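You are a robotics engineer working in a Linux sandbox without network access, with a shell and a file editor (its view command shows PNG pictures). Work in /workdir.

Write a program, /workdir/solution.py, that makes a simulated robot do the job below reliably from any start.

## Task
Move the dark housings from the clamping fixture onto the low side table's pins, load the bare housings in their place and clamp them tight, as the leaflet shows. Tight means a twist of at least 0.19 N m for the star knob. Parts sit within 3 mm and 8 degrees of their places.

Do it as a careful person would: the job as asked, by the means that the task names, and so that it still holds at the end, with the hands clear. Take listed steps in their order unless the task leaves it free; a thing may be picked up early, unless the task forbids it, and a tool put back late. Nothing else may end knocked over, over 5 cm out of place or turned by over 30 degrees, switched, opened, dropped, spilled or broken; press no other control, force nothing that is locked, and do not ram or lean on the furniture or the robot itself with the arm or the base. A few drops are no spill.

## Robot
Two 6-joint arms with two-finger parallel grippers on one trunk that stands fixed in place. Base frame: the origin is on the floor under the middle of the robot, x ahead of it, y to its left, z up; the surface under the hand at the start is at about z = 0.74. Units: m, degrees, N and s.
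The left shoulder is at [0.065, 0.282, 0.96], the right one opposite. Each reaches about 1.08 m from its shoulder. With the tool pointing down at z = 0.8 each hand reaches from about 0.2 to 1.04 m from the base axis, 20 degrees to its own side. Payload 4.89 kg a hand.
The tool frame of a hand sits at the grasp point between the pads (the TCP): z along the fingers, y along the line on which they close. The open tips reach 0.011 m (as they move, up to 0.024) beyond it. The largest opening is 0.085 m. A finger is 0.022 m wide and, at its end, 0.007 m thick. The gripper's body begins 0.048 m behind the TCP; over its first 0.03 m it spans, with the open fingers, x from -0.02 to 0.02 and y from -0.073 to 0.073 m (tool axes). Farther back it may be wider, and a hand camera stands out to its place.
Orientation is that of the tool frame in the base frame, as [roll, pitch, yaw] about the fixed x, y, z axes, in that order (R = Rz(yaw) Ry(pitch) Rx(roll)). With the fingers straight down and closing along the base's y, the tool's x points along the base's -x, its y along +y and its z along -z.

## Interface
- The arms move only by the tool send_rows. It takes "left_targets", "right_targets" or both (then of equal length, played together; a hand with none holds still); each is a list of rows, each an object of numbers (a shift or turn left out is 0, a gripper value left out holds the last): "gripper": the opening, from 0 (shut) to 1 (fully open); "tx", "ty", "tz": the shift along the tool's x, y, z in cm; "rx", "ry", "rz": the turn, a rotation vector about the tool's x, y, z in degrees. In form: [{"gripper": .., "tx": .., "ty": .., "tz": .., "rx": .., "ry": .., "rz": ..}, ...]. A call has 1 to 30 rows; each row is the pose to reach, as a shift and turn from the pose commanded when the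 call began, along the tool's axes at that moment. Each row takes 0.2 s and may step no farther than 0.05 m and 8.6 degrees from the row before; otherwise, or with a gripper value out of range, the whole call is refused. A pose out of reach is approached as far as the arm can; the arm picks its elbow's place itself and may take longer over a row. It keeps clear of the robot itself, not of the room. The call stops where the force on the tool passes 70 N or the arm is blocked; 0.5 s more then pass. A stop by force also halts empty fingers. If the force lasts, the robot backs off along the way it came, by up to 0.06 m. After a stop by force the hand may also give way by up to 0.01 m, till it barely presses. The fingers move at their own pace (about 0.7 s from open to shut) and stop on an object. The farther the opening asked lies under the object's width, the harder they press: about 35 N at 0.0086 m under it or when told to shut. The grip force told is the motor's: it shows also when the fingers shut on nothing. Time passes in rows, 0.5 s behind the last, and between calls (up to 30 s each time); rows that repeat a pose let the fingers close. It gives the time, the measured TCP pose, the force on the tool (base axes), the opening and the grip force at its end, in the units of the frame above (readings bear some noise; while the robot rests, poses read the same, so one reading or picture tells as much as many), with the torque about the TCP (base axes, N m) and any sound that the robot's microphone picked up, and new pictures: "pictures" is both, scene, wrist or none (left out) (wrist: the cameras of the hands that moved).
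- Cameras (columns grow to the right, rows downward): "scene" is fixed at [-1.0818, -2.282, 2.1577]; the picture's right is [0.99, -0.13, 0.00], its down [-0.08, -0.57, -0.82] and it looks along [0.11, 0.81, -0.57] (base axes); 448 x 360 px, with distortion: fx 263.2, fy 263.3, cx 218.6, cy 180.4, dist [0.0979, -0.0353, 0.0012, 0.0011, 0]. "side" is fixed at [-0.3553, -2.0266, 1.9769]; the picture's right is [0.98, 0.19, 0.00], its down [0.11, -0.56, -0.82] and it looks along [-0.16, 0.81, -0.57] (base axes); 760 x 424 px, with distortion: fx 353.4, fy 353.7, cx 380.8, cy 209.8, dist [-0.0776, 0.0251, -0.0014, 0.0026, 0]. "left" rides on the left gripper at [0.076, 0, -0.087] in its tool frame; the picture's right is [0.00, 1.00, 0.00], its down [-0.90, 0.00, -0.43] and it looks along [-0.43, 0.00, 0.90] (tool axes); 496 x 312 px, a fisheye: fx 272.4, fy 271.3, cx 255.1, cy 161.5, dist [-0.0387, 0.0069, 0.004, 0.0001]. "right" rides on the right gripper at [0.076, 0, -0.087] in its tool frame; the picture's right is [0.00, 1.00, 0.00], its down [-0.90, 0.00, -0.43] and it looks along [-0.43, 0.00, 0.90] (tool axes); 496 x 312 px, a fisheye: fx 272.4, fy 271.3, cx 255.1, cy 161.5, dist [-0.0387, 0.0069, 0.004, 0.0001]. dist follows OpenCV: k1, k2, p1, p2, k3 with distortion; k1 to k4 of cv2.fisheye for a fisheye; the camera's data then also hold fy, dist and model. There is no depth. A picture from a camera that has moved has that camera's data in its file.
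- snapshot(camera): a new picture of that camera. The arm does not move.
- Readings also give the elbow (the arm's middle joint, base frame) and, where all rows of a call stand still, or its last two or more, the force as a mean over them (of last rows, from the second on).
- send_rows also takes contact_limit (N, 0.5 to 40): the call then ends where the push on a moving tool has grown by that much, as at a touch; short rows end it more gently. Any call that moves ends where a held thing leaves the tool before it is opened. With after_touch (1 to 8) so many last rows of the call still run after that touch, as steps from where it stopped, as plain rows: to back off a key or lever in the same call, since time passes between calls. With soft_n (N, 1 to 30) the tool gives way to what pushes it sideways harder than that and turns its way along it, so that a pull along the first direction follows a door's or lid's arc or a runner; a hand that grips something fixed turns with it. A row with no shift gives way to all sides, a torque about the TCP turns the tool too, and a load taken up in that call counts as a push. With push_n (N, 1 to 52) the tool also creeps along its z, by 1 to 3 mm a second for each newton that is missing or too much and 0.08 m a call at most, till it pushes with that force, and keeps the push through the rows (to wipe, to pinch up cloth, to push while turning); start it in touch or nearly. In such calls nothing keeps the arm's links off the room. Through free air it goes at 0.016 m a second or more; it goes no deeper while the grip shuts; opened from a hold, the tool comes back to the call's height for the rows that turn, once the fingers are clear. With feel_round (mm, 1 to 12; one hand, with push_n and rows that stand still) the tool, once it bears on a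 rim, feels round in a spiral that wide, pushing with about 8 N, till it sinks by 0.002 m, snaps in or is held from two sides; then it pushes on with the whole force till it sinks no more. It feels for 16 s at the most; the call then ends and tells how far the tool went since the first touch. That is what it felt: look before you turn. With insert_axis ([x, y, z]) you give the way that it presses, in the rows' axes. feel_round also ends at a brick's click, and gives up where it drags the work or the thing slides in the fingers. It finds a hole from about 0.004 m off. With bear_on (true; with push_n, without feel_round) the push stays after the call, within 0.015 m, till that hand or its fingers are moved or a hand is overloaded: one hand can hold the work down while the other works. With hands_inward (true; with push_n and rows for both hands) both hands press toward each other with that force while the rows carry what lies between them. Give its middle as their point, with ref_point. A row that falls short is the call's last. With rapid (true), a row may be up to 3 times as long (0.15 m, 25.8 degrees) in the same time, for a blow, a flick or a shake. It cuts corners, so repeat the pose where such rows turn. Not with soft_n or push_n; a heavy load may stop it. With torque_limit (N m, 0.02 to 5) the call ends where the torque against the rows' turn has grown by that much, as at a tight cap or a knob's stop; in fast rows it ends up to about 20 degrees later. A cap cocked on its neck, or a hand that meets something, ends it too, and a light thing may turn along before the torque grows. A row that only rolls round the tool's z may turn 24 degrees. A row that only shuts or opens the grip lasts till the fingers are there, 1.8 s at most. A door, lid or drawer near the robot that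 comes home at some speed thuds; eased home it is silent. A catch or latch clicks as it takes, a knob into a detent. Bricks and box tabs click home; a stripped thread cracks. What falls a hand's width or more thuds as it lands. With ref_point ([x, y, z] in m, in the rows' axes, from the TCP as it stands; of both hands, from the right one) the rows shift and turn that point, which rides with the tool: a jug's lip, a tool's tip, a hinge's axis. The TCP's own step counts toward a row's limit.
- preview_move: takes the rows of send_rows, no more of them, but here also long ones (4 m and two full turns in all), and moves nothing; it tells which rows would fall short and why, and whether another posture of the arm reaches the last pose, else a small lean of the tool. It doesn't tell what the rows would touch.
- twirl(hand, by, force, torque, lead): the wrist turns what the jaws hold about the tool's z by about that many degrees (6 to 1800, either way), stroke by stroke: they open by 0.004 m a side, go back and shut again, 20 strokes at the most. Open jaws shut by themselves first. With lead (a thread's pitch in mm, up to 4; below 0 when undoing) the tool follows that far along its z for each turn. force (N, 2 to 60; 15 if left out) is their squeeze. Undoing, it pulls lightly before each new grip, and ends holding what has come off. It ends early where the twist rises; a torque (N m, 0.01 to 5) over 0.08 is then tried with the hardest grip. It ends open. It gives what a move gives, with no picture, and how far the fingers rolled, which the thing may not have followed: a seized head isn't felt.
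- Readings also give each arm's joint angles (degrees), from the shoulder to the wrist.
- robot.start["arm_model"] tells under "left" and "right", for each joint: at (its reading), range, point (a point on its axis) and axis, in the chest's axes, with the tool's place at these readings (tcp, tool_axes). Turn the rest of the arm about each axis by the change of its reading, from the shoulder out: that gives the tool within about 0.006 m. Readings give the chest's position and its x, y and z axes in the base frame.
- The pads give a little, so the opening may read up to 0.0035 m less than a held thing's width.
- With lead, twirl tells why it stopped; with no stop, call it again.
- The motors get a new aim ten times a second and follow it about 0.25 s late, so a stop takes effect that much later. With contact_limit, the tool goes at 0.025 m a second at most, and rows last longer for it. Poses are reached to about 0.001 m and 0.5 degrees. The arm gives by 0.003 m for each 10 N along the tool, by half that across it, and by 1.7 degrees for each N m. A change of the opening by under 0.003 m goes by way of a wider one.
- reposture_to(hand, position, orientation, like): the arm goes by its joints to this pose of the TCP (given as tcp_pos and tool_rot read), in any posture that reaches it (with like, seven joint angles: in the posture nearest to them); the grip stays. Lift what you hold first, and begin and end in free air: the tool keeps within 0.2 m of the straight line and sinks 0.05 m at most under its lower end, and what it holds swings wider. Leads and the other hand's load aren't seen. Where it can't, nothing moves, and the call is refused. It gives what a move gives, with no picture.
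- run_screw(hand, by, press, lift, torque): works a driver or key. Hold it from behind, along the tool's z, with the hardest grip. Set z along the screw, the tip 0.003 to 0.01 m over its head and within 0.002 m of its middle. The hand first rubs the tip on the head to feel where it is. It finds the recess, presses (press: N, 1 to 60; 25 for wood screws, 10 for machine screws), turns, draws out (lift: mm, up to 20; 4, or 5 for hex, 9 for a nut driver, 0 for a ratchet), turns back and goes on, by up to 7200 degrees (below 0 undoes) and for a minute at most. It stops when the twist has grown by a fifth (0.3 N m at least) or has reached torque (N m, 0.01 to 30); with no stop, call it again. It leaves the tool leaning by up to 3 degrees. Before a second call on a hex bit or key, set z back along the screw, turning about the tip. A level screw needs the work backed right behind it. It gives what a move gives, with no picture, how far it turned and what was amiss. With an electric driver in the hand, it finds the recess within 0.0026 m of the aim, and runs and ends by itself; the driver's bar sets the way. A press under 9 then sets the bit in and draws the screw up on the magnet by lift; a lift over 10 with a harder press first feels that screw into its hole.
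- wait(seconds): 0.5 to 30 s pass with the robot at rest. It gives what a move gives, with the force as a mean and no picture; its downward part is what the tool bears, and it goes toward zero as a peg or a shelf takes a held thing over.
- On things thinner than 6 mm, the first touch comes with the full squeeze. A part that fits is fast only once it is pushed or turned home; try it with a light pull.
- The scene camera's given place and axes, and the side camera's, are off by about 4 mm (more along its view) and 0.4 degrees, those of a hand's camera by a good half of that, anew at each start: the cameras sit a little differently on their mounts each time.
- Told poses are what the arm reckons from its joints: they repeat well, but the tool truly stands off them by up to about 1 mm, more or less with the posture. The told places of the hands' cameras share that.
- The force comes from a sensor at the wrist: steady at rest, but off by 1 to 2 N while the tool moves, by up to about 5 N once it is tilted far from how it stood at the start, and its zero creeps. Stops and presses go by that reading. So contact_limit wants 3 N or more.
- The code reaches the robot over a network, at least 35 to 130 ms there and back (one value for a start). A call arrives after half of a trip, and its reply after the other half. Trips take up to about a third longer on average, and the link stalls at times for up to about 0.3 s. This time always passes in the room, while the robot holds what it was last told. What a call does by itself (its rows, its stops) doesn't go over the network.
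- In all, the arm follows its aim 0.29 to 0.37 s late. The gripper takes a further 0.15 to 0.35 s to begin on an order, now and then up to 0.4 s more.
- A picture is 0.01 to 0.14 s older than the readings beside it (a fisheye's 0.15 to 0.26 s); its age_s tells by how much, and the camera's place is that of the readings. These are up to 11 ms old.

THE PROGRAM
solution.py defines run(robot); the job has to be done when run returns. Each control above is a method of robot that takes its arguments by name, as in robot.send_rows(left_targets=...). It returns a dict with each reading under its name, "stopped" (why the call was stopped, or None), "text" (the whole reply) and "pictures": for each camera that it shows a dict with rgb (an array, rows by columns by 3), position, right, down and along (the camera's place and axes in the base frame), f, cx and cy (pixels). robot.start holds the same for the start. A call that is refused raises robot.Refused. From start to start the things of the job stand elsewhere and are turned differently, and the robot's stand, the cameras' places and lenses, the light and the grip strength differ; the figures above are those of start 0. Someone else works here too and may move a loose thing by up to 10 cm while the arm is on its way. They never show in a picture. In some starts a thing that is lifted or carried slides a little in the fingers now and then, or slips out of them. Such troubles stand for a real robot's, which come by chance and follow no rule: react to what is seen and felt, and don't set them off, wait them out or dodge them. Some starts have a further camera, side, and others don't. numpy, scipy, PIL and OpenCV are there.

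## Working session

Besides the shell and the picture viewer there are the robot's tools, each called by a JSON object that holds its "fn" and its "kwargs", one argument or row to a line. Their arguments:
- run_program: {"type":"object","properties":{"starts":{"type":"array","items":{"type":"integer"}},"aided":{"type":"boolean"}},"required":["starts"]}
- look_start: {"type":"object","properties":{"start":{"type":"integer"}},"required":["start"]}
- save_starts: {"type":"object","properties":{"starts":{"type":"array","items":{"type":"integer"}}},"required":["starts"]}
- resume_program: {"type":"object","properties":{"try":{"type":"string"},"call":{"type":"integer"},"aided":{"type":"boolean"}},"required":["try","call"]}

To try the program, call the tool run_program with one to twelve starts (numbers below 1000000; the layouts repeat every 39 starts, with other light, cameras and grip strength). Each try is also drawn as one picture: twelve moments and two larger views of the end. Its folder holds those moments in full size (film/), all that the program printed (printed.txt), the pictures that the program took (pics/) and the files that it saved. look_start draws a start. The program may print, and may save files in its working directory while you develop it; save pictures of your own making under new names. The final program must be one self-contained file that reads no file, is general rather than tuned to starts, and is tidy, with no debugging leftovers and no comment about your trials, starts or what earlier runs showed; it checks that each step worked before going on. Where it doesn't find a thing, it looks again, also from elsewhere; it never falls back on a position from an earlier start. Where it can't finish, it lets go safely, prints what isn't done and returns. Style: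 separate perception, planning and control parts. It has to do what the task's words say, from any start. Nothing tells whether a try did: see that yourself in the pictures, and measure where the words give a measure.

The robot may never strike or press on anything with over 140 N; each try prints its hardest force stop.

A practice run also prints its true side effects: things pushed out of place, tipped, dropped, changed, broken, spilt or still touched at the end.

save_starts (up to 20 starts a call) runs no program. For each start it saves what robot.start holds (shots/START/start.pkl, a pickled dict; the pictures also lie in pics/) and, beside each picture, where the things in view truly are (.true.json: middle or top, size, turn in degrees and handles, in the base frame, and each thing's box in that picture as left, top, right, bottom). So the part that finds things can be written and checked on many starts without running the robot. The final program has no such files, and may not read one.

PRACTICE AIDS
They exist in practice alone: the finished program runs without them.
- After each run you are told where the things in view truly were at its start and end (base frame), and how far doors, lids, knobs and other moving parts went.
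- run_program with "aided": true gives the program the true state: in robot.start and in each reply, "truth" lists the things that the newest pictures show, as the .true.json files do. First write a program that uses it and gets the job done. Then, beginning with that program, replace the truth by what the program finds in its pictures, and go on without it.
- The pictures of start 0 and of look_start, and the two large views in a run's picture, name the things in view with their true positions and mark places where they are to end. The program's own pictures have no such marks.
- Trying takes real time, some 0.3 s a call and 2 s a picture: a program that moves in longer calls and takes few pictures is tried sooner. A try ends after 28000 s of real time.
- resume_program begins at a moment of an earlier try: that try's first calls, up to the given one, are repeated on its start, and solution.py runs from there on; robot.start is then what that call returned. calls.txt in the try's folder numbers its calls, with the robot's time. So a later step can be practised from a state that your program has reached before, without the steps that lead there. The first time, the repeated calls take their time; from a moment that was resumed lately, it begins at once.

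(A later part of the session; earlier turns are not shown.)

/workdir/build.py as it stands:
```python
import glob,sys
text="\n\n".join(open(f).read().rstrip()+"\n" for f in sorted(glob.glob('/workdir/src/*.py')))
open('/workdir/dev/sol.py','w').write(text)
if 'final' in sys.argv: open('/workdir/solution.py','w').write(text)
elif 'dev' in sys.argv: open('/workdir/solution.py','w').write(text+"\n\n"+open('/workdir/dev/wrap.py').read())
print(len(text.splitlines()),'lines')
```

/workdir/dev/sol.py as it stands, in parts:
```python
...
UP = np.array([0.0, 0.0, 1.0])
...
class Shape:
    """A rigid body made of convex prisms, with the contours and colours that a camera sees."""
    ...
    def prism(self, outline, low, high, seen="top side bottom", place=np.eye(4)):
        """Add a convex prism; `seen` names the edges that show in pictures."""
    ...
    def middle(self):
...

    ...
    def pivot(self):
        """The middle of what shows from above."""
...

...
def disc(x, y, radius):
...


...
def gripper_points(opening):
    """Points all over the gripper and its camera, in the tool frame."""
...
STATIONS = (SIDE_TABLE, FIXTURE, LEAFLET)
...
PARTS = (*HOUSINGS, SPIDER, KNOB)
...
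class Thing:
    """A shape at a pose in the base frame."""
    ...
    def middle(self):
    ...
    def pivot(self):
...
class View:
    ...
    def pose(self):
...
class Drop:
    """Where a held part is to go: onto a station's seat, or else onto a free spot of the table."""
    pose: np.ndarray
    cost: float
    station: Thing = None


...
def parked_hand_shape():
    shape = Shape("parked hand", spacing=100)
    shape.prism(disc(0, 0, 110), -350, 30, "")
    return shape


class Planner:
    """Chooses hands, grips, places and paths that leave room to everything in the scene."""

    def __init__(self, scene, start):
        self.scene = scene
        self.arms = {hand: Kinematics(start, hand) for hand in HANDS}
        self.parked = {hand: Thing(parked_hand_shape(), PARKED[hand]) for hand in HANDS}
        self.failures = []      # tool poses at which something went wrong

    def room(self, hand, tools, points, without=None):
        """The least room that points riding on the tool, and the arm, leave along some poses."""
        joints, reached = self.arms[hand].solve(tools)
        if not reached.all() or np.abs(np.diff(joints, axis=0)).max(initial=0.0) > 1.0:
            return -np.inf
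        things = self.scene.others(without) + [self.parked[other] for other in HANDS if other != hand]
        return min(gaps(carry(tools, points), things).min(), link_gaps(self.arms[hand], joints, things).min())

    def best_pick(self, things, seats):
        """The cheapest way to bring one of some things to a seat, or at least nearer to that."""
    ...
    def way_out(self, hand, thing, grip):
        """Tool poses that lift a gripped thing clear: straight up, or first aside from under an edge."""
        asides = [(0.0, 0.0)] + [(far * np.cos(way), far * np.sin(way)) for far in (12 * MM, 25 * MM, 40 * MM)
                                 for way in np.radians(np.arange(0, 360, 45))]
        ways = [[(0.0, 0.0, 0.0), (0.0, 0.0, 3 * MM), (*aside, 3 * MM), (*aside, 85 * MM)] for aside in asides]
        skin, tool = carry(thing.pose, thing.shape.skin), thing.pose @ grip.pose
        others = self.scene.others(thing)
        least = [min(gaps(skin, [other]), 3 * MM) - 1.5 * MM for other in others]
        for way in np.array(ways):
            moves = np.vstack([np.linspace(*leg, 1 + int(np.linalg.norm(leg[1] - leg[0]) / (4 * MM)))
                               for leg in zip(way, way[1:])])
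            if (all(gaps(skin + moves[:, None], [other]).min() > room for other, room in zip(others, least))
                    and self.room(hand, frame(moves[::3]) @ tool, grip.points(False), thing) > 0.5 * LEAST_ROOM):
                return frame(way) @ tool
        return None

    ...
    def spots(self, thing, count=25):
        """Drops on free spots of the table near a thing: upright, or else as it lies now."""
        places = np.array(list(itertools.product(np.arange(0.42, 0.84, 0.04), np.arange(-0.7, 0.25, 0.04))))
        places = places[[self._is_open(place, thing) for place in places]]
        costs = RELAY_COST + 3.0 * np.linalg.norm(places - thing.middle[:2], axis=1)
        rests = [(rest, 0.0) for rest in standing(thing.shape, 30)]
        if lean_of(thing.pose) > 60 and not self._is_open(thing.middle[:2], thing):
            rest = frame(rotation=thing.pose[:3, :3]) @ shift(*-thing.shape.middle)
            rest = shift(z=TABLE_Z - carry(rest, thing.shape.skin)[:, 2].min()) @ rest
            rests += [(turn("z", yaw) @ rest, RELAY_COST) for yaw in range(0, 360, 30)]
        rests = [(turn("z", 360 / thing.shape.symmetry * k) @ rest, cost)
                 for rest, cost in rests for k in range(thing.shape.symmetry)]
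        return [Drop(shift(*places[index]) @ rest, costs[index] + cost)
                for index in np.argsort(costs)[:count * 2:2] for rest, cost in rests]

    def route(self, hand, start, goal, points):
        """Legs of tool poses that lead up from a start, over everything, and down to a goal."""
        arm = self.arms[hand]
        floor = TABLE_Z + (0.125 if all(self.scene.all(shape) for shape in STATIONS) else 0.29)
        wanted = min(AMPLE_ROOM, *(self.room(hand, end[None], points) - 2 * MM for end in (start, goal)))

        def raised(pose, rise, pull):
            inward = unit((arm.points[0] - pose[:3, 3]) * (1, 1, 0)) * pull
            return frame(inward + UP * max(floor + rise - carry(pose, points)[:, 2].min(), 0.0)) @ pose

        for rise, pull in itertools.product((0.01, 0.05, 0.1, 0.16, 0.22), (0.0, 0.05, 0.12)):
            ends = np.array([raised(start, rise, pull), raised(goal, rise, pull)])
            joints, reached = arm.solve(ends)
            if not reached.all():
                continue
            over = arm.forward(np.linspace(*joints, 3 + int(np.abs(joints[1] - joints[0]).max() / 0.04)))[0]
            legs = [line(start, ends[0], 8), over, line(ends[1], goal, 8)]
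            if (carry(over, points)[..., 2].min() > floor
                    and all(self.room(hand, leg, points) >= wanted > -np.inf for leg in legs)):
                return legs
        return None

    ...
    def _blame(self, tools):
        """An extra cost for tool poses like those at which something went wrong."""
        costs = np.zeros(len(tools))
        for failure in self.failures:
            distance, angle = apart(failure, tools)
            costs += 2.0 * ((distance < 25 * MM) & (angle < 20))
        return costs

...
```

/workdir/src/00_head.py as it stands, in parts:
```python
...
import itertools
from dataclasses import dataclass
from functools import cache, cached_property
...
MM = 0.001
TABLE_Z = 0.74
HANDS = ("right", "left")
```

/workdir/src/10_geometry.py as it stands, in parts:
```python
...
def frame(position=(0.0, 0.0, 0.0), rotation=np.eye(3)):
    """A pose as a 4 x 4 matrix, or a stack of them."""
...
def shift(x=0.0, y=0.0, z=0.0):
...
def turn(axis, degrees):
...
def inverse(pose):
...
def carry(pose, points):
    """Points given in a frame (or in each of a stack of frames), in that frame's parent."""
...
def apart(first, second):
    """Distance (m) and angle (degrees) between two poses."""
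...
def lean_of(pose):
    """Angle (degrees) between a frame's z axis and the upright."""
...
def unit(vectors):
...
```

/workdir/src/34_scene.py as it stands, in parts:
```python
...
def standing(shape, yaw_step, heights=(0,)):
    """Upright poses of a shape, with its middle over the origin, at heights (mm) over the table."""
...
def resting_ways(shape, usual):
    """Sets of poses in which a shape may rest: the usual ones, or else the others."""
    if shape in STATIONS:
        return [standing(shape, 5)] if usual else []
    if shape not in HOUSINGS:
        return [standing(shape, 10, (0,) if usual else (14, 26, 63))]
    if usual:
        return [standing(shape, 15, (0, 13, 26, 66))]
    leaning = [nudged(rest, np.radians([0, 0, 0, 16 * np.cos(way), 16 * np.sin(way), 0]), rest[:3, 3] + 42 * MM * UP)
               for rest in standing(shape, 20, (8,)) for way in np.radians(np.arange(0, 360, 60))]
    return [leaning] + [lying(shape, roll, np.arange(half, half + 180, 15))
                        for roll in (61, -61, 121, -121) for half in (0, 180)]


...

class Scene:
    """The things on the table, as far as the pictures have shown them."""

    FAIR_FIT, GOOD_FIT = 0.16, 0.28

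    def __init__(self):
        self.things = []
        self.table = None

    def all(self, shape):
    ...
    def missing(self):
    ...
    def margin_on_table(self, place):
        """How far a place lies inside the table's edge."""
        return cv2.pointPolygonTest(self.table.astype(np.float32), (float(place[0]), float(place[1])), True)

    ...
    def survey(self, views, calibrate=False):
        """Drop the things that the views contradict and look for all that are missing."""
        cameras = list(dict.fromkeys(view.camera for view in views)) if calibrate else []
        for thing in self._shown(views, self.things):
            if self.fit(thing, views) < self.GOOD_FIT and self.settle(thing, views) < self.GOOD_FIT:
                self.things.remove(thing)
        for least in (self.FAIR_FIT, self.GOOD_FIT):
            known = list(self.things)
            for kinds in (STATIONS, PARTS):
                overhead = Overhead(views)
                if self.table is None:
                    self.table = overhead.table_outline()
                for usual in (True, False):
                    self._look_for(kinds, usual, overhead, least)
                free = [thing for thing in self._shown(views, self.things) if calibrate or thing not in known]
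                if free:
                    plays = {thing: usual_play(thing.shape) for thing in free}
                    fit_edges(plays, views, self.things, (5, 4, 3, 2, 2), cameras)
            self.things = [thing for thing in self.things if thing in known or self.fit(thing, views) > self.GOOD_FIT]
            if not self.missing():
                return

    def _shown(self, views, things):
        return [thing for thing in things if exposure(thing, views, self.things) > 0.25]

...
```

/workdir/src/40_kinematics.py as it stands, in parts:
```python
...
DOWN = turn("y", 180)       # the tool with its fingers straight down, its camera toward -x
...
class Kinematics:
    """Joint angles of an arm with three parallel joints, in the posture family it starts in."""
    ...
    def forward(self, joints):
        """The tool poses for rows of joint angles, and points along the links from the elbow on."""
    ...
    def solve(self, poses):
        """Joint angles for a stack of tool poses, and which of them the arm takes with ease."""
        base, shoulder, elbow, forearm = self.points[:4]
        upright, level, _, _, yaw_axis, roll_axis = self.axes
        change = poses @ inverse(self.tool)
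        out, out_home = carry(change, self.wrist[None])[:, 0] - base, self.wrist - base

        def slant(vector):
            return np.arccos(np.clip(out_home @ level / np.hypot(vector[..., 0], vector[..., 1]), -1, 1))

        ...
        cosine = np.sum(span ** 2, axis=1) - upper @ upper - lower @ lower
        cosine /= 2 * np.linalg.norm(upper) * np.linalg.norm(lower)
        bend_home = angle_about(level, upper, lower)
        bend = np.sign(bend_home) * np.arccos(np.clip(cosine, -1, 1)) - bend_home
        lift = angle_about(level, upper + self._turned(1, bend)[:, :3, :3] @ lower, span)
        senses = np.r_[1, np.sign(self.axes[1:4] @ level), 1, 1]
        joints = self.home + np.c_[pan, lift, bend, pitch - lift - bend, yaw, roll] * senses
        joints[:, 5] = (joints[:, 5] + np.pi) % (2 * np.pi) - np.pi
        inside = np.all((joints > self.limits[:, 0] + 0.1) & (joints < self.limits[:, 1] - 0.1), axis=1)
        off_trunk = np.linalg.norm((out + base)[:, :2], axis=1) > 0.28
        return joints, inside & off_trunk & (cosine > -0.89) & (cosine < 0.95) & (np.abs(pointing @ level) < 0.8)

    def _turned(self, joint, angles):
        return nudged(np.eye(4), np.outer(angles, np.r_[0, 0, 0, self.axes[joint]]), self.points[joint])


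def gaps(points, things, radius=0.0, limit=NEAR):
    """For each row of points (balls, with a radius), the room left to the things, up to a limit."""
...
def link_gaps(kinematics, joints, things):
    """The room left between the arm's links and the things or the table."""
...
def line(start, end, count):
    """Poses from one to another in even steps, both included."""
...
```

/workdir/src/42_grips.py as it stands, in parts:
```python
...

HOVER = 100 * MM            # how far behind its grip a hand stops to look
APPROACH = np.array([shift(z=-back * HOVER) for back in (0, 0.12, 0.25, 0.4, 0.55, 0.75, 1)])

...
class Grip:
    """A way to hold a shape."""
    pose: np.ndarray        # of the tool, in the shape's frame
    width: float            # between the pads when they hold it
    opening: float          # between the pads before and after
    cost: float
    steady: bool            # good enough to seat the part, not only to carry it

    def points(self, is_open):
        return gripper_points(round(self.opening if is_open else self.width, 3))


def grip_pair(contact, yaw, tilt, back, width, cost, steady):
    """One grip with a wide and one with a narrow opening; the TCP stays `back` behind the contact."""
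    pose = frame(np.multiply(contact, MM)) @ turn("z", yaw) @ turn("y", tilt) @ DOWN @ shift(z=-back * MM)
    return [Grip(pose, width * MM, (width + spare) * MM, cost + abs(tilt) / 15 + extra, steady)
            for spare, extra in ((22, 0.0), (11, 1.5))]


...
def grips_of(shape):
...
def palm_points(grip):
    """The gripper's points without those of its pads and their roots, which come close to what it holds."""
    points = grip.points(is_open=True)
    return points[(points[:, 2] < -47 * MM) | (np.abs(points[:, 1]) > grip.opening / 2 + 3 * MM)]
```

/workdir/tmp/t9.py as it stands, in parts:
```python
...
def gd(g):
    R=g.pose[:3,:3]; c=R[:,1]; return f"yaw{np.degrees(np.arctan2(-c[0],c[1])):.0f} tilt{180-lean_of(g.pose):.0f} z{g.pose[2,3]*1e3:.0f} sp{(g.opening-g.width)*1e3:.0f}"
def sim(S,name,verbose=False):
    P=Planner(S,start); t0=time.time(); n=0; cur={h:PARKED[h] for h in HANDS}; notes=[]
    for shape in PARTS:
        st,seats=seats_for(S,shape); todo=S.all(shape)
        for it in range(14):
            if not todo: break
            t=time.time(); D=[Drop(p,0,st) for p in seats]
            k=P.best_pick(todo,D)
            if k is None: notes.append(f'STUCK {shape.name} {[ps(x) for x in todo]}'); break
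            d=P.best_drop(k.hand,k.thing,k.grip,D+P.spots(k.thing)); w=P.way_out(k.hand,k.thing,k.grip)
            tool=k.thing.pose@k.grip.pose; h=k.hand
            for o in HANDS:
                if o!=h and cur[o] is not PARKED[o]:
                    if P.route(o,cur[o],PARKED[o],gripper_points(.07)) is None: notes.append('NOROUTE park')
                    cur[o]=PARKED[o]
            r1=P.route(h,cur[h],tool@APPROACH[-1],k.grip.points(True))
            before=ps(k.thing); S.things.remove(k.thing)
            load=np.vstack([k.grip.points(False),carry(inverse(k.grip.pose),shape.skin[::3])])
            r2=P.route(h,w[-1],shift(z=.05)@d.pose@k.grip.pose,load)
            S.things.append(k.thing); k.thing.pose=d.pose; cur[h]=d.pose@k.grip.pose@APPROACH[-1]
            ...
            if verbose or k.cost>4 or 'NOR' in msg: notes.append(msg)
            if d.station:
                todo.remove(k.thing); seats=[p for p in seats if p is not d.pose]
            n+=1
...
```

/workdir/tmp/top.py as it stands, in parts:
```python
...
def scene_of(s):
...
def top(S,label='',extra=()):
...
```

```bash
cd /workdir && df -h . | tail -1
python3 - <<'E'
p='src/40_kinematics.py'; s=open(p).read()
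s=s.replace('''        """Joint angles for a stack of tool poses, and which of them the arm takes with ease."""''','''        """Joint angles for a stack of tool poses, and their slack: 0 at the arm's limits, from 1 on at ease."""''')
a=s.index("        inside = np.all((joints"); b=s.index("    def _turned")
s=s[:a]+'''        slacks = [np.minimum(joints - self.limits[:, 0], self.limits[:, 1] - joints).min(axis=1) / 0.12,
                  (np.linalg.norm((out + base)[:, :2], axis=1) - 0.24) / 0.05,
                  (cosine + 0.94) / 0.05, (0.985 - cosine) / 0.04, (0.86 - np.abs(pointing @ level)) / 0.06]
        return joints, np.min(slacks, axis=0)

'''+s[b:]
open(p,'w').write(s)

p='src/34_scene.py'; s=open(p).read()
s=s.replace('''        return [standing(shape, 10, (0,) if usual else (14, 26, 63))]''','''        return [standing(shape, 10, (0,) if usual else (14, 26, 63, 110, 132))]''')
s=s.replace('''class Scene:
''','''def ground(thing):
    """Put a thing that all but rests on the table exactly there."""
    low = carry(thing.pose, thing.shape.skin)[:, 2].min() - TABLE_Z
    if lean_of(thing.pose) < 4 and abs(thing.pose[2, 3] - TABLE_Z) < 4 * MM:
        yaw = np.degrees(np.arctan2(thing.pose[1, 0], thing.pose[0, 0]))
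        level = turn("z", yaw)
        thing.pose = shift(*(thing.pivot - carry(level, thing.shape.pivot[None])[0])[:2], TABLE_Z) @ level
    elif low < 0 and thing.shape in PARTS:
        thing.pose = shift(z=-low) @ thing.pose


class Scene:
''')
s=s.replace('''            if not self.missing():
                return
''','''            if not self.missing():
                break
        for thing in self.things:
            ground(thing)
''')
open(p,'w').write(s)

p='src/42_grips.py'; s=open(p).read()
s=s.replace('''    opening: float          # between the pads before and after
''','''    spare: float            # how much wider they open on the way to it
''')
s=s.replace('''    def points(self, is_open):
        return gripper_points(round(self.opening if is_open else self.width, 3))
''','''    def points(self, spare=0.0):
        return gripper_points(round(self.width + spare, 3))
''')
s=s.replace('''    return [Grip(pose, width * MM, (width + spare) * MM, cost + abs(tilt) / 15 + extra, steady)
            for spare, extra in ((22, 0.0), (11, 1.5))]
''','''    return [Grip(pose, width * MM, spare, cost + abs(tilt) / 15 + extra, steady)
            for spare, extra in ((min(WIDE, FULL_OPENING - width * MM), 0.0), (NARROW, 1.5))]
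''')
s=s.replace('''HOVER = 100 * MM            # how far behind its grip a hand stops to look
''','''FULL_OPENING = 85 * MM
WIDE, NARROW = 22 * MM, 11 * MM     # by how much the fingers open beyond a part
HOVER = 100 * MM                    # how far behind its grip a hand stops to look
''')
s=s.replace('''    points = grip.points(is_open=True)
    return points[(points[:, 2] < -47 * MM) | (np.abs(points[:, 1]) > grip.opening / 2 + 3 * MM)]
''','''    points = grip.points(grip.spare)
    return points[(points[:, 2] < -47 * MM) | (np.abs(points[:, 1]) > (grip.width + grip.spare) / 2 + 3 * MM)]
''')
open(p,'w').write(s)
E
cat > src/44_planner.py <<'E'
# ---------------------------------------------------------------------------------------------
# Planning: picks, drops and routes
# ---------------------------------------------------------------------------------------------

PARKED = {"right": shift(0.45, -0.57, 1.15) @ DOWN, "left": shift(0.45, 0.57, 1.15) @ DOWN}
LEAST_ROOM, AMPLE_ROOM = 2.5 * MM, 12 * MM
RELAY_COST = 7.0            # of setting a part down on the way and gripping it anew
LIFTS = np.array([shift(z=height * MM) for height in (0, 12, 25, 40, 60, 80)])


@dataclass
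class Drop:
    """Where a held part is to go: onto a station's seat, or else onto a free spot of the table."""
    pose: np.ndarray
    cost: float = 0.0
    station: Thing = None


@dataclass
class Hold:
    """A hand's grip on a thing."""
    hand: str
    thing: Thing
    grip: Grip

    @property
    def tool(self):
        return self.thing.pose @ self.grip.pose

    @property
    def points(self):
        """Points all over the gripper and the thing, in the tool frame."""
        return np.vstack([self.grip.points(), carry(inverse(self.grip.pose), self.thing.shape.skin[::2])])


def tool_lean(tools):
    return 180.0 - lean_of(tools)


def lowest(tools, points):
    return carry(tools, points)[..., 2].min()


def parked_hand_shape():
    shape = Shape("parked hand", spacing=100)
    shape.prism(disc(0, 0, 110), -350, 30, "")
    return shape


class Planner:
    """Chooses hands, grips, places and paths that leave room to everything in the scene."""

    def __init__(self, scene, start):
        self.scene = scene
        self.arms = {hand: Kinematics(start, hand) for hand in HANDS}
        self.parked = {hand: Thing(parked_hand_shape(), PARKED[hand]) for hand in HANDS}
        self.failures = []      # tool poses at which something went wrong

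    @property
    def floor(self):
        """The height over which a hand may travel, above any loose part and any unseen station."""
        return TABLE_Z + (0.125 if all(self.scene.all(shape) for shape in STATIONS) else 0.29)

    def room(self, hand, tools, points, without=None, least_slack=0.3):
        """The least room that points riding on the tool, and the arm, leave along some poses."""
        joints, slack = self.arms[hand].solve(tools)
        if slack.min() < least_slack or np.abs(np.diff(joints, axis=0)).max(initial=0.0) > 1.0:
            return -np.inf
        things = self.scene.others(without) + [self.parked[other] for other in HANDS if other != hand]
        return min(gaps(carry(tools, points), things).min(), link_gaps(self.arms[hand], joints, things).min())

    def best_hold(self, things, seats):
        """The hold that most cheaply brings one of some things to a seat, or else out into the open."""
        best, limit = None, np.inf
        for thing in things:
            drops = seats + ([] if self.in_the_open(thing) else self.spots(thing))
            for bound, hold in self.holds(thing):
                if bound + (0.0 if hold.grip.steady else RELAY_COST) >= limit:
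                    continue
                cost = bound + self.cramp(hold, hold.tool, hold.grip.spare)
                drop = cost < limit and self.best_drop(hold, drops, limit - cost)
                if drop and self.way_out(hold) is not None:
                    best, limit = hold, cost + drop.cost
        return best

    def holds(self, thing):
        """The holds on a thing that are in reach, each after a lower bound of its cost, in that order."""
        grips = grips_of(thing.shape)
        tools = thing.pose @ np.array([grip.pose for grip in grips])
        lever = np.linalg.norm((tools[:, :3, 3] - thing.middle)[:, :2], axis=1)
        bounds = [grip.cost for grip in grips] + tool_lean(tools) / 45 + lever / (20 * MM) + self._blame(tools)
        found = [(bounds[index] + 0.5 * (hand == "left"), Hold(hand, thing, grips[index])) for hand in HANDS
                 for index in np.flatnonzero((self.arms[hand].solve(tools)[1] > 1) & (tool_lean(tools) < 52))]
        return sorted(found, key=lambda entry: entry[0])

    def cramp(self, hold, tool, spare, least_slack=1.0):
        """The cost of the lack of room for a hold at a tool pose and for the open hand's way there."""
        shut, opened = hold.grip.points(), hold.grip.points(spare)
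        if min(lowest(tool, shut), lowest(tool, opened)) < TABLE_Z + 1.2 * MM:
            return np.inf
        room = self.room(hold.hand, tool[None], shut, hold.thing, least_slack)
        if room > LEAST_ROOM:
            room = min(room, self.room(hold.hand, tool @ APPROACH, opened, hold.thing, least_slack))
        return max(AMPLE_ROOM - room, 0.0) / (3 * MM) if room > LEAST_ROOM else np.inf

    def way_out(self, hold):
        """Tool poses that lift a gripped thing clear: straight up, or first aside from under an edge."""
        asides = [(0.0, 0.0)] + [(far * np.cos(way), far * np.sin(way)) for far in (12 * MM, 25 * MM, 40 * MM)
                                 for way in np.radians(np.arange(0, 360, 45))]
        skin, others = carry(hold.thing.pose, hold.thing.shape.skin), self.scene.others(hold.thing)
        least = [min(gaps(skin, [other]), 3 * MM) - 1.5 * MM for other in others]
        for aside in asides:
            way = np.array([(0.0, 0.0, 0.0), (0.0, 0.0, 3 * MM), (*aside, 3 * MM), (*aside, 85 * MM)])
            moves = np.vstack([np.linspace(start, end, 2 + int(np.linalg.norm(end - start) / (4 * MM)))
                               for start, end in zip(way, way[1:])])
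            if (all(gaps(skin + moves[:, None], [other]).min() > room for other, room in zip(others, least))
                    and self.room(hold.hand, frame(moves[::3]) @ hold.tool, hold.grip.points(), hold.thing) > MM):
                return frame(way) @ hold.tool
        return None

    def best_drop(self, hold, drops, limit=np.inf):
        """The cheapest of some drops for a held thing, if one costs less than a limit."""
        drops = [drop for drop in drops if drop.cost < limit and (hold.grip.steady or not drop.station)]
        if not drops:
            return None
        tools = np.array([drop.pose for drop in drops]) @ hold.grip.pose
        lean, seat = tool_lean(tools), np.array([bool(drop.station) for drop in drops])
        bounds = [drop.cost for drop in drops] + lean / np.where(seat, 20, 45) + self._blame(tools)
        bounds[(self.arms[hold.hand].solve(tools)[1] < 1) | (lean > np.where(seat, 34, 95))] = np.inf
        best = None
        for index in np.argsort(bounds)[:16]:
            if bounds[index] >= limit:
                break
            cost = bounds[index] + self.cramp(hold, tools[index], NARROW)
            if cost < limit and self._lands(hold, drops[index]):
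                best, limit = replace(drops[index], cost=cost), cost
        return best

    def spots(self, thing):
        """Drops on free spots of the table near a thing: upright, or else as it lies now."""
        places = np.array(list(itertools.product(np.arange(0.44, 0.85, 0.04), np.arange(-0.7, 0.25, 0.04))))
        places = places[self._are_open(places, thing)]
        costs = RELAY_COST + 3.0 * np.linalg.norm(places - thing.middle[:2], axis=1)
        rests = {0.0: np.eye(4)}
        if lean_of(thing.pose) > 60 and not self._are_open(thing.middle[None, :2], thing)[0]:
            rests[RELAY_COST] = frame(rotation=thing.pose[:3, :3])
        drops = []
        for extra, rest in rests.items():
            rest = rest @ shift(*-thing.shape.middle)
            rest = shift(z=TABLE_Z - lowest(rest, thing.shape.skin)) @ rest
            turned = [turn("z", yaw) @ rest for yaw in range(0, 360, 30)]
            drops += [Drop(shift(*places[index]) @ pose, costs[index] + extra)
                      for index in np.argsort(costs)[:50:2] for pose in turned]
        return drops

    def in_the_open(self, thing):
        return lean_of(thing.pose) < 5 and self._are_open(thing.middle[None, :2], thing)[0]

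    def viewpoints(self, place, count=3):
        """A hand, and tool poses from which its camera looks at a place of the table from different sides."""
        aimed = shift(z=-0.28) @ shift(x=0.1)
        tools = np.array([shift(*place, TABLE_Z + 0.05) @ turn("z", yaw) @ turn("y", lean) @ DOWN @ aimed
                          for yaw in range(0, 360, 45) for lean in (0, 15)])
        points = gripper_points(FULL_OPENING)
        free = {hand: [tool for tool in tools if self.room(hand, tool[None], points, least_slack=1.0) > AMPLE_ROOM
                       and lowest(tool, points) > self.floor] for hand in HANDS}
        hand = max(HANDS, key=lambda side: len(free[side]))
        chosen = free[hand][:1]
        while len(chosen) < min(count, len(free[hand])):
            chosen.append(max(free[hand], key=lambda tool: apart(np.array(chosen), tool)[0].min()))
        return hand, chosen

    def route(self, hand, start, goal, points):
        """Legs of tool poses that lead up from a start, over everything, and down to a goal."""
        arm = self.arms[hand]
        wanted = min(AMPLE_ROOM, *(self.room(hand, end[None], points) - 2 * MM for end in (start, goal)))

        def raised(pose, rise, pull):
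            inward = unit((arm.points[0] - pose[:3, 3]) * (1, 1, 0)) * pull
            return frame(inward + UP * max(self.floor + rise - lowest(pose, points), 0.0)) @ pose

        for rise, pull in itertools.product((0.01, 0.05, 0.1, 0.16, 0.22), (0.0, 0.05, 0.12, -0.05)):
            ends = np.array([raised(start, rise, pull), raised(goal, rise, pull)])
            first, last = arm.solve(ends)[0]
            over = arm.forward(np.linspace(first, last, 3 + int(np.abs(last - first).max() / 0.04)))[0]
            legs = [line(start, ends[0], 12), over, line(ends[1], goal, 12)]
            if lowest(over, points) > self.floor and all(self.room(hand, leg, points) >= wanted > -np.inf
                                                         for leg in legs):
                return legs
        return None

    def _lands(self, hold, drop):
        """Whether the shut hand and its thing come straight down to a drop without touching another part."""
        bystanders = [thing for thing in self.scene.others(hold.thing)
                      if thing is not drop.station and thing.pose[2, 3] + 2 * thing.shape.middle[2] > drop.pose[2, 3] + 8 * MM]
        return (gaps(carry(LIFTS @ drop.pose, hold.thing.shape.skin), bystanders).min() > LEAST_ROOM
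                and self.room(hold.hand, LIFTS @ drop.pose @ hold.grip.pose, hold.grip.points(), hold.thing,
                              least_slack=1.0) > LEAST_ROOM)

    def _blame(self, tools):
        """An extra cost for tool poses like those at which something went wrong."""
        costs = np.zeros(len(tools))
        for failure in self.failures:
            distance, angle = apart(failure, tools)
            costs += 1.5 * ((distance < 25 * MM) & (angle < 20))
        return costs

    def _are_open(self, places, thing):
        """Which places on the table are in the right arm's easy reach and leave a thing room all round."""
        needed = thing.shape.radius + 45 * MM
        reach = np.linalg.norm(places - self.arms["right"].points[0, :2], axis=1)
        outlines = [cv2.convexHull(carry(other.pose, other.shape.skin)[:, :2].astype(np.float32))
                    for other in self.scene.others(thing)]
        rooms = [min(self.scene.margin_on_table(place), *(-depth_in(outline, place) for outline in outlines))
                 for place in places]
        return (reach > 0.38) & (reach < 0.8) & (np.array(rooms) > needed)
E
cat >> src/10_geometry.py <<'E'


def depth_in(outline, place):
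    """How far a place lies inside an outline (negative outside)."""
    return cv2.pointPolygonTest(outline.astype(np.float32), (float(place[0]), float(place[1])), True)
E
python3 - <<'E'
p='src/34_scene.py'; s=open(p).read()
s=s.replace("        return cv2.pointPolygonTest(self.table.astype(np.float32), (float(place[0]), float(place[1])), True)","        return depth_in(self.table, place)")
open(p,'w').write(s)
p='src/00_head.py'; s=open(p).read()
s=s.replace("from dataclasses import dataclass","from dataclasses import dataclass, replace")
open(p,'w').write(s)
p='tmp/t9.py'; s=open(p).read()
s=s.replace("sp{(g.opening-g.width)*1e3:.0f}","sp{g.spare*1e3:.0f}").replace("P.best_pick(todo,D)","P.best_hold(todo,D)")
s=s.replace("P.best_drop(k.hand,k.thing,k.grip,D+P.spots(k.thing)); w=P.way_out(k.hand,k.thing,k.grip)","P.best_drop(k,D+P.spots(k.thing)); w=P.way_out(k); k.cost=k.grip.cost+P.cramp(k,k.tool,k.grip.spare)+d.cost")
s=s.replace("k.grip.points(True)","k.grip.points(k.grip.spare)").replace("np.vstack([k.grip.points(False),carry(inverse(k.grip.pose),shape.skin[::3])])","k.points")
s=s.replace("    P=Planner(S,start);","    [ground(t) for t in S.things]\n    P=Planner(S,start);")
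open(p,'w').write(s)
E
python3 build.py; export OMP_NUM_THREADS=1 OPENBLAS_NUM_THREADS=1; (python3 tmp/t9.py 22 24 4 5 1017 1021 1022 1029 > tmp/o1 2>&1 &  python3 tmp/t9.py 1033 1035 1037 1044 1030 1015 1016 1048 > tmp/o2 2>&1; wait); cat tmp/o1 tmp/o2 | sed 's/ housing//; s/  */ /g' | cut -c1-190
```

```text
/dev/vda        252G  1.9G   80G   3% /
1215 lines
22 13 moves 10s
 dark (0.4186 -0.3078 0.7664) yaw 89.1 lean 91.2 left yaw60 tilt45 z48 sp22 lean46->45 cost 14.9 RELAY (0.4400 -0.0200 0.7820) yaw 0.0 lean 0.0 aside 0 0.7s
 dark (0.7376 -0.3682 0.7665) yaw 92.8 lean 91.3 right yaw-60 tilt90 z42 sp22 lean1->1 cost 23.9 RELAY (0.4400 -0.0200 0.7665) yaw 92.8 lean 91.3 aside 0 0.7s
 dark (0.4400 -0.0200 0.7665) yaw 92.8 lean 91.3 right yaw120 tilt60 z46 sp22 lean31->60 cost 15.3 RELAY (0.4400 -0.0200 0.7820) yaw 0.0 lean 0.0 aside 0 0.6s
24 12 moves 9s
 dark (0.4200 -0.3908 0.7662) yaw -49.5 lean 90.7 left yaw120 tilt75 z44 sp22 lean17->75 cost 18.4 RELAY (0.4400 0.1800 0.7820) yaw -120.0 lean 0.0 aside 0 1.6s
 dark (0.4212 -0.2686 0.7662) yaw -54.9 lean 90.8 left yaw-75 tilt45 z48 sp22 lean46->45 cost 15.7 RELAY (0.4400 0.1400 0.7820) yaw 0.0 lean 0.0 aside 0 0.9s
4 12 moves 10s
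 bare (0.9951 0.0195 0.7820) yaw -56.1 lean 0.0 left yaw-165 tilt30 z53 sp22 lean30->30 cost 11.0 RELAY (0.7200 0.0200 0.7820) yaw -150.0 lean 0.0 aside 0 0.8s
 spider (0.8095 0.2102 0.7500) yaw 59.7 lean 0.0 left yaw-0 tilt0 z24 sp22 lean0->0 cost 7.6 RELAY (0.6800 0.0600 0.7500) yaw 60.0 lean 0.0 aside 0 0.2s
5 9 moves 9s
 STUCK dark ['dark housing (0.7236 -0.2054 0.7678) yaw -94.9 lean 93.7']
1017 11 moves 7s
 spider (0.8561 0.1795 0.7500) yaw 5.7 lean 0.0 left yaw-0 tilt0 z24 sp22 lean0->0 cost 7.6 RELAY (0.7200 0.0200 0.7500) yaw 60.0 lean 0.0 aside 0 0.2s
1021 10 moves 11s
1022 11 moves 8s
 dark (0.4660 -0.0973 0.7662) yaw 107.7 lean 90.9 right yaw-120 tilt60 z57 sp11 lean31->60 cost 20.2 RELAY (0.4400 -0.5800 0.7820) yaw 0.0 lean 0.0 aside 0 1.2s
1029 14 moves 7s
 dark (0.8178 -0.3455 0.7673) yaw 87.9 lean 92.8 right yaw-60 tilt90 z53 sp22 lean8->8 cost 24.2 RELAY (0.4800 -0.4200 0.7673) yaw -62.1 lean 92.8 aside 0 0.6s
 dark (0.4800 -0.4200 0.7673) yaw -62.1 lean 92.8 right yaw120 tilt75 z44 sp22 lean19->75 cost 16.7 RELAY (0.4800 -0.4200 0.7820) yaw 150.0 lean 0.0 aside 0 0.4s
 bare (0.9503 0.0162 0.7820) yaw -65.1 lean 0.0 left yaw180 tilt30 z53 sp22 lean30->30 cost 10.4 RELAY (0.7200 0.0200 0.7820) yaw -150.0 lean 0.0 aside 0 1.4s
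 spider (0.8176 0.1886 0.7500) yaw 8.4 lean 0.0 left yaw-0 tilt0 z24 sp22 lean0->0 cost 7.6 RELAY (0.6800 0.0600 0.7500) yaw -30.0 lean 0.0 aside 0 0.2s
1033 11 moves 9s
 dark (0.5204 -0.3090 0.7667) yaw -78.4 lean 91.2 left yaw-60 tilt45 z48 sp22 lean46->45 cost 14.2 RELAY (0.4800 -0.3400 0.7820) yaw 30.0 lean 0.0 aside 0 0.5s
1035 9 moves 6s
 STUCK dark ['dark housing (0.4745 -0.1228 0.7665) yaw 73.7 lean 91.4']
1037 14 moves 8s
 dark (0.8772 -0.5065 0.7820) yaw 119.6 lean 0.0 right yaw-150 tilt0 z53 sp11 lean0->0 cost 5.2 seat aside 0 1.8s
 dark (0.5700 -0.3971 0.7666) yaw 87.6 lean 90.9 left yaw60 tilt45 z48 sp22 lean46->45 cost 14.2 RELAY (0.5200 -0.3800 0.7820) yaw -90.0 lean 0.0 aside 0 0.9s
 dark (0.8709 -0.3633 0.7671) yaw -89.7 lean 92.5 right yaw60 tilt90 z42 sp22 lean3->3 cost 23.6 RELAY (0.5200 -0.3800 0.7671) yaw 120.3 lean 92.5 aside 0 0.6s
 dark (0.5200 -0.3800 0.7671) yaw 120.3 lean 92.5 right yaw-120 tilt75 z44 sp22 lean18->75 cost 16.7 RELAY (0.5200 -0.3800 0.7820) yaw 30.0 lean 0.0 aside 0 0.5s
 spider (0.8360 0.2044 0.7500) yaw 54.4 lean 0.0 left yaw-0 tilt0 z24 sp22 lean0->0 cost 7.6 RELAY (0.6800 0.0600 0.7500) yaw 60.0 lean 0.0 aside 0 0.2s
1044 11 moves 7s
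 dark (0.4755 -0.2960 0.7671) yaw 117.3 lean 90.8 left yaw60 tilt45 z48 sp22 lean46->45 cost 17.3 RELAY (0.4800 0.0600 0.7820) yaw 0.0 lean 0.0 aside 0 1.3s
1030 10 moves 8s
1015 10 moves 7s
1016 10 moves 14s
 dark (0.6345 -0.3352 0.7933) yaw -29.9 lean 11.5 right yaw-45 tilt15 z85 sp22 lean5->15 cost 7.5 seat aside 0 6.9s
1048 10 moves 6s
```

```bash
cd /workdir && cat > tmp/t10.py <<'E'
import sys; sys.path+=['/workdir/dev','/workdir/tmp']
from t9 import *
for s in sys.argv[1:]:
    S=scene_of(s); [ground(t) for t in S.things]; P=Planner(S,start)
    t=[x for x in S.all(DARK_HOUSING) if lean_of(x.pose)>60][0]; print(ps(t), 'up in frame',t.pose[2,:3].round(2))
    sp=P.spots(t); n=0
    for b,h in P.holds(t):
        c=P.cramp(h,h.tool,h.grip.spare)
        low=min(lowest(h.tool,h.grip.points()),lowest(h.tool,h.grip.points(h.grip.spare)))-TABLE_Z
        if c<np.inf or n<8:
            n+=1
            d=P.best_drop(h,sp) if c<np.inf else None
            pts=carry(h.tool@APPROACH,h.grip.points(h.grip.spare))
            near=min(S.others(t),key=lambda o:gaps(pts,[o]).min())
            print(f'{b:.1f}',h.hand,gd(h.grip),f'lean {tool_lean(h.tool):.0f} cramp {c:.1f} low {low*1e3:.1f}',near.shape.name,f'{gaps(pts,[near]).min()*1e3:.1f}',d and round(d.cost,1),c<np.inf and P.way_out(h) is not None)
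        if n>22: break
E
python3 tmp/t10.py 5 1035
```

```text
dark housing  (0.7236 -0.2054 0.7678) yaw  -94.9 lean 93.7 up in frame [-0.51 -0.85 -0.06]
6.5 right yaw30 tilt60 z53 sp22 lean 44 cramp inf low -9.9 leaflet -23.7 None False
6.5 right yaw-150 tilt60 z53 sp22 lean 44 cramp inf low -9.9 leaflet -58.3 None False
6.6 right yaw30 tilt60 z42 sp22 lean 44 cramp inf low -9.2 leaflet -14.5 None False
6.6 right yaw-150 tilt60 z42 sp22 lean 44 cramp inf low -9.2 leaflet -50.6 None False
6.6 right yaw60 tilt45 z42 sp22 lean 49 cramp inf low 1.2 leaflet -47.0 None False
6.6 right yaw60 tilt45 z53 sp22 lean 49 cramp inf low 0.5 leaflet -51.6 None False
6.8 right yaw45 tilt60 z42 sp22 lean 36 cramp inf low -9.0 leaflet -8.4 None False
6.8 right yaw-135 tilt60 z42 sp22 lean 36 cramp inf low -9.0 leaflet -47.7 None False
8.5 right yaw60 tilt75 z44 sp22 lean 19 cramp 0.0 low 7.7 side table 20.0 None True
8.6 right yaw60 tilt90 z42 sp22 lean 4 cramp 0.0 low 1.9 side table 20.0 None True
8.8 right yaw60 tilt75 z55 sp22 lean 19 cramp 0.0 low 7.0 leaflet 18.0 None True
9.1 right yaw60 tilt90 z42 sp22 lean 4 cramp 0.0 low 9.9 side table 20.0 None True
9.2 right yaw75 tilt75 z44 sp22 lean 25 cramp 0.0 low 1.3 side table 20.0 None True
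9.3 right yaw60 tilt90 z53 sp22 lean 4 cramp 0.0 low 9.1 side table 20.0 None True
10.0 right yaw75 tilt90 z42 sp22 lean 16 cramp 0.0 low 3.4 side table 20.0 None True
10.0 right yaw60 tilt75 z44 sp11 lean 19 cramp 0.0 low 7.7 side table 20.0 None True
10.1 right yaw60 tilt90 z42 sp11 lean 4 cramp 0.0 low 1.9 side table 20.0 None True
10.1 right yaw75 tilt90 z53 sp22 lean 16 cramp 0.0 low 2.7 side table 20.0 None True
10.3 right yaw60 tilt75 z55 sp11 lean 19 cramp 0.0 low 7.0 leaflet 18.0 None True
10.3 right yaw60 tilt105 z40 sp22 lean 11 cramp 2.2 low 8.6 dark housing 5.4 None True
10.4 right yaw60 tilt105 z51 sp22 lean 11 cramp 0.0 low 7.9 dark housing 14.7 None True
10.6 right yaw60 tilt90 z42 sp11 lean 4 cramp 0.0 low 9.9 side table 20.0 None True
10.7 right yaw75 tilt75 z44 sp11 lean 25 cramp 0.0 low 1.3 side table 20.0 None True
dark housing  (0.4745 -0.1228 0.7665) yaw   73.7 lean 91.4 up in frame [-0.5  -0.87 -0.02]
6.1 right yaw45 tilt45 z53 sp22 lean 48 cramp inf low -10.1 bare housing 8.9 None False
6.1 right yaw-135 tilt45 z53 sp22 lean 48 cramp inf low -10.1 bare housing 8.9 None False
6.5 right yaw30 tilt60 z53 sp22 lean 43 cramp inf low -11.4 bare housing 19.9 None False
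6.5 right yaw-150 tilt60 z53 sp22 lean 43 cramp inf low -11.4 bare housing 19.9 None False
6.5 right yaw30 tilt60 z42 sp22 lean 43 cramp inf low -11.1 bare housing 18.3 None False
6.5 right yaw-150 tilt60 z42 sp22 lean 43 cramp inf low -11.1 bare housing 18.3 None False
6.5 right yaw60 tilt45 z42 sp22 lean 46 cramp inf low 0.1 bare housing -3.9 None False
6.5 right yaw-120 tilt45 z42 sp22 lean 46 cramp inf low 0.1 bare housing -3.9 None False
```

```bash
cd /workdir && python3 - <<'E'
p='src/44_planner.py'; s=open(p).read()
s=s.replace('''        bounds[(self.arms[hold.hand].solve(tools)[1] < 1) | (lean > np.where(seat, 34, 95))] = np.inf
''','''        joints, slack = self.arms[hold.hand].solve(tools)
        over_table = np.minimum(lowest(tools, hold.grip.points()) - TABLE_Z + MM,
                                link_gaps(self.arms[hold.hand], joints, []))
        bounds[(slack < 1) | (over_table < LEAST_ROOM) | (lean > np.where(seat, 34, 95))] = np.inf
''')
s=s.replace("np.argsort(bounds)[:16]","np.argsort(bounds)[:30]")
s=s.replace('''def lowest(tools, points):
    return carry(tools, points)[..., 2].min()
''','''def lowest(poses, points):
    """The height of the lowest of some points that ride on a pose, or on each of a stack of poses."""
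    return (poses[..., 2, :3] @ points.T).min(axis=-1) + poses[..., 2, 3]
''')
s=s.replace('''            if lowest(over, points) > self.floor and all(self.room(hand, leg, points) >= wanted > -np.inf
                                                         for leg in legs):
''','''            if (lowest(over, points).min() > self.floor
                    and all(self.room(hand, leg, points) >= wanted > -np.inf for leg in legs)):
''')
open(p,'w').write(s)
E
python3 build.py; python3 tmp/t9.py 5 1035 | cut -c1-200; python3 tmp/top.py 1035 1022 1037; sed -i 's/if c<np.inf or n<8:/if c<np.inf or (low>0.001 and n<20):/' tmp/t10.py; python3 tmp/t10.py 1035
```

```text
1219 lines
5 9 moves 9s
    STUCK dark housing ['dark housing  (0.7236 -0.2054 0.7678) yaw  -94.9 lean 93.7']
1035 9 moves 6s
    STUCK dark housing ['dark housing  (0.4745 -0.1228 0.7665) yaw   73.7 lean 91.4']
dark housing  (0.4745 -0.1228 0.7665) yaw   73.7 lean 91.4 up in frame [-0.5  -0.87 -0.02]
7.3 right yaw60 tilt45 z48 sp22 lean 46 cramp inf low 5.6 bare housing -2.7 None False
7.3 right yaw-120 tilt45 z48 sp22 lean 46 cramp inf low 5.6 bare housing -2.7 None False
7.6 right yaw60 tilt45 z59 sp22 lean 46 cramp inf low 5.4 bare housing 2.7 None False
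7.6 right yaw-120 tilt45 z59 sp22 lean 46 cramp inf low 5.4 bare housing 2.7 None False
7.8 left yaw60 tilt45 z48 sp22 lean 46 cramp inf low 5.6 bare housing -2.7 None False
7.8 left yaw-120 tilt45 z48 sp22 lean 46 cramp inf low 5.6 bare housing -2.7 None False
7.9 right yaw60 tilt60 z46 sp22 lean 31 cramp inf low 5.8 bare housing -3.7 None False
7.9 right yaw-120 tilt60 z46 sp22 lean 31 cramp inf low 5.8 bare housing -3.7 None False
8.1 left yaw60 tilt45 z59 sp22 lean 46 cramp inf low 5.4 bare housing 2.7 None False
8.1 left yaw-120 tilt45 z59 sp22 lean 46 cramp inf low 5.4 bare housing 2.7 None False
8.2 right yaw60 tilt60 z57 sp22 lean 31 cramp inf low 5.6 bare housing -2.5 None False
8.2 right yaw-120 tilt60 z57 sp22 lean 31 cramp inf low 5.6 bare housing -2.5 None False
8.4 left yaw60 tilt60 z46 sp22 lean 31 cramp inf low 5.8 bare housing -3.7 None False
8.4 left yaw-120 tilt60 z46 sp22 lean 31 cramp inf low 5.8 bare housing -3.7 None False
8.5 right yaw60 tilt75 z44 sp22 lean 16 cramp inf low 7.1 bare housing -3.4 None False
8.5 right yaw-120 tilt75 z44 sp22 lean 16 cramp inf low 7.1 bare housing -3.4 None False
8.5 right yaw60 tilt90 z42 sp22 lean 1 cramp inf low 1.5 bare housing -3.9 None False
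8.5 right yaw-120 tilt90 z42 sp22 lean 1 cramp inf low 1.5 bare housing -3.9 None False
8.6 right yaw60 tilt90 z53 sp22 lean 1 cramp inf low 1.2 bare housing -3.7 None False
8.6 right yaw-120 tilt90 z53 sp22 lean 1 cramp inf low 1.2 bare housing -3.7 None False
```

View /workdir/tmp/a.png

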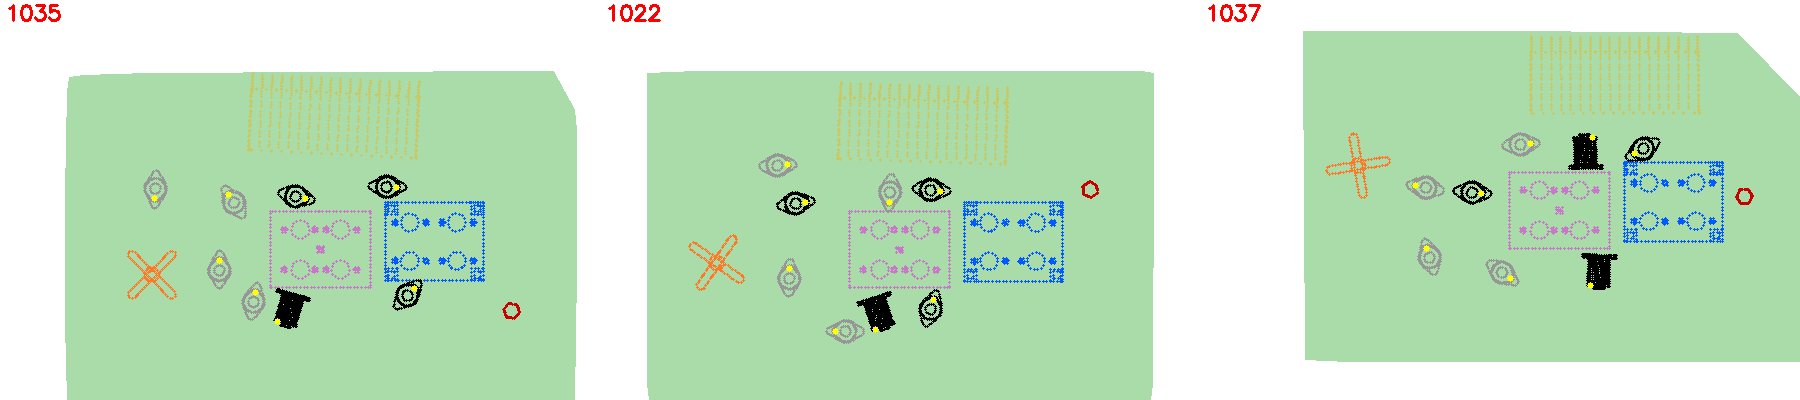

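```bash
cd /workdir && cat > tmp/t11.py <<'E'
import sys; sys.path+=['/workdir/dev','/workdir/tmp']
from t9 import *
S=scene_of(5); [ground(t) for t in S.things]; P=Planner(S,start)
t=[x for x in S.all(DARK_HOUSING) if lean_of(x.pose)>60][0]
sp=P.spots(t); print(len(sp), sorted({tuple(carry(d.pose,t.shape.middle[None])[0,:2].round(2)) for d in sp}))
for b,h in P.holds(t):
    c=P.cramp(h,h.tool,h.grip.spare)
    if c<np.inf:
        print(gd(h.grip),P.best_drop(h,sp)); 
        for d in sp[::37]:
            T=d.pose@h.grip.pose; print(round(d.cost,1),P.arms[h.hand].solve(T[None])[1],tool_lean(T),P.cramp(h,T,NARROW),P._lands(h,d))
        break
E
python3 tmp/t11.py
```

```text
0 []
yaw60 tilt75 z44 sp22 None
```

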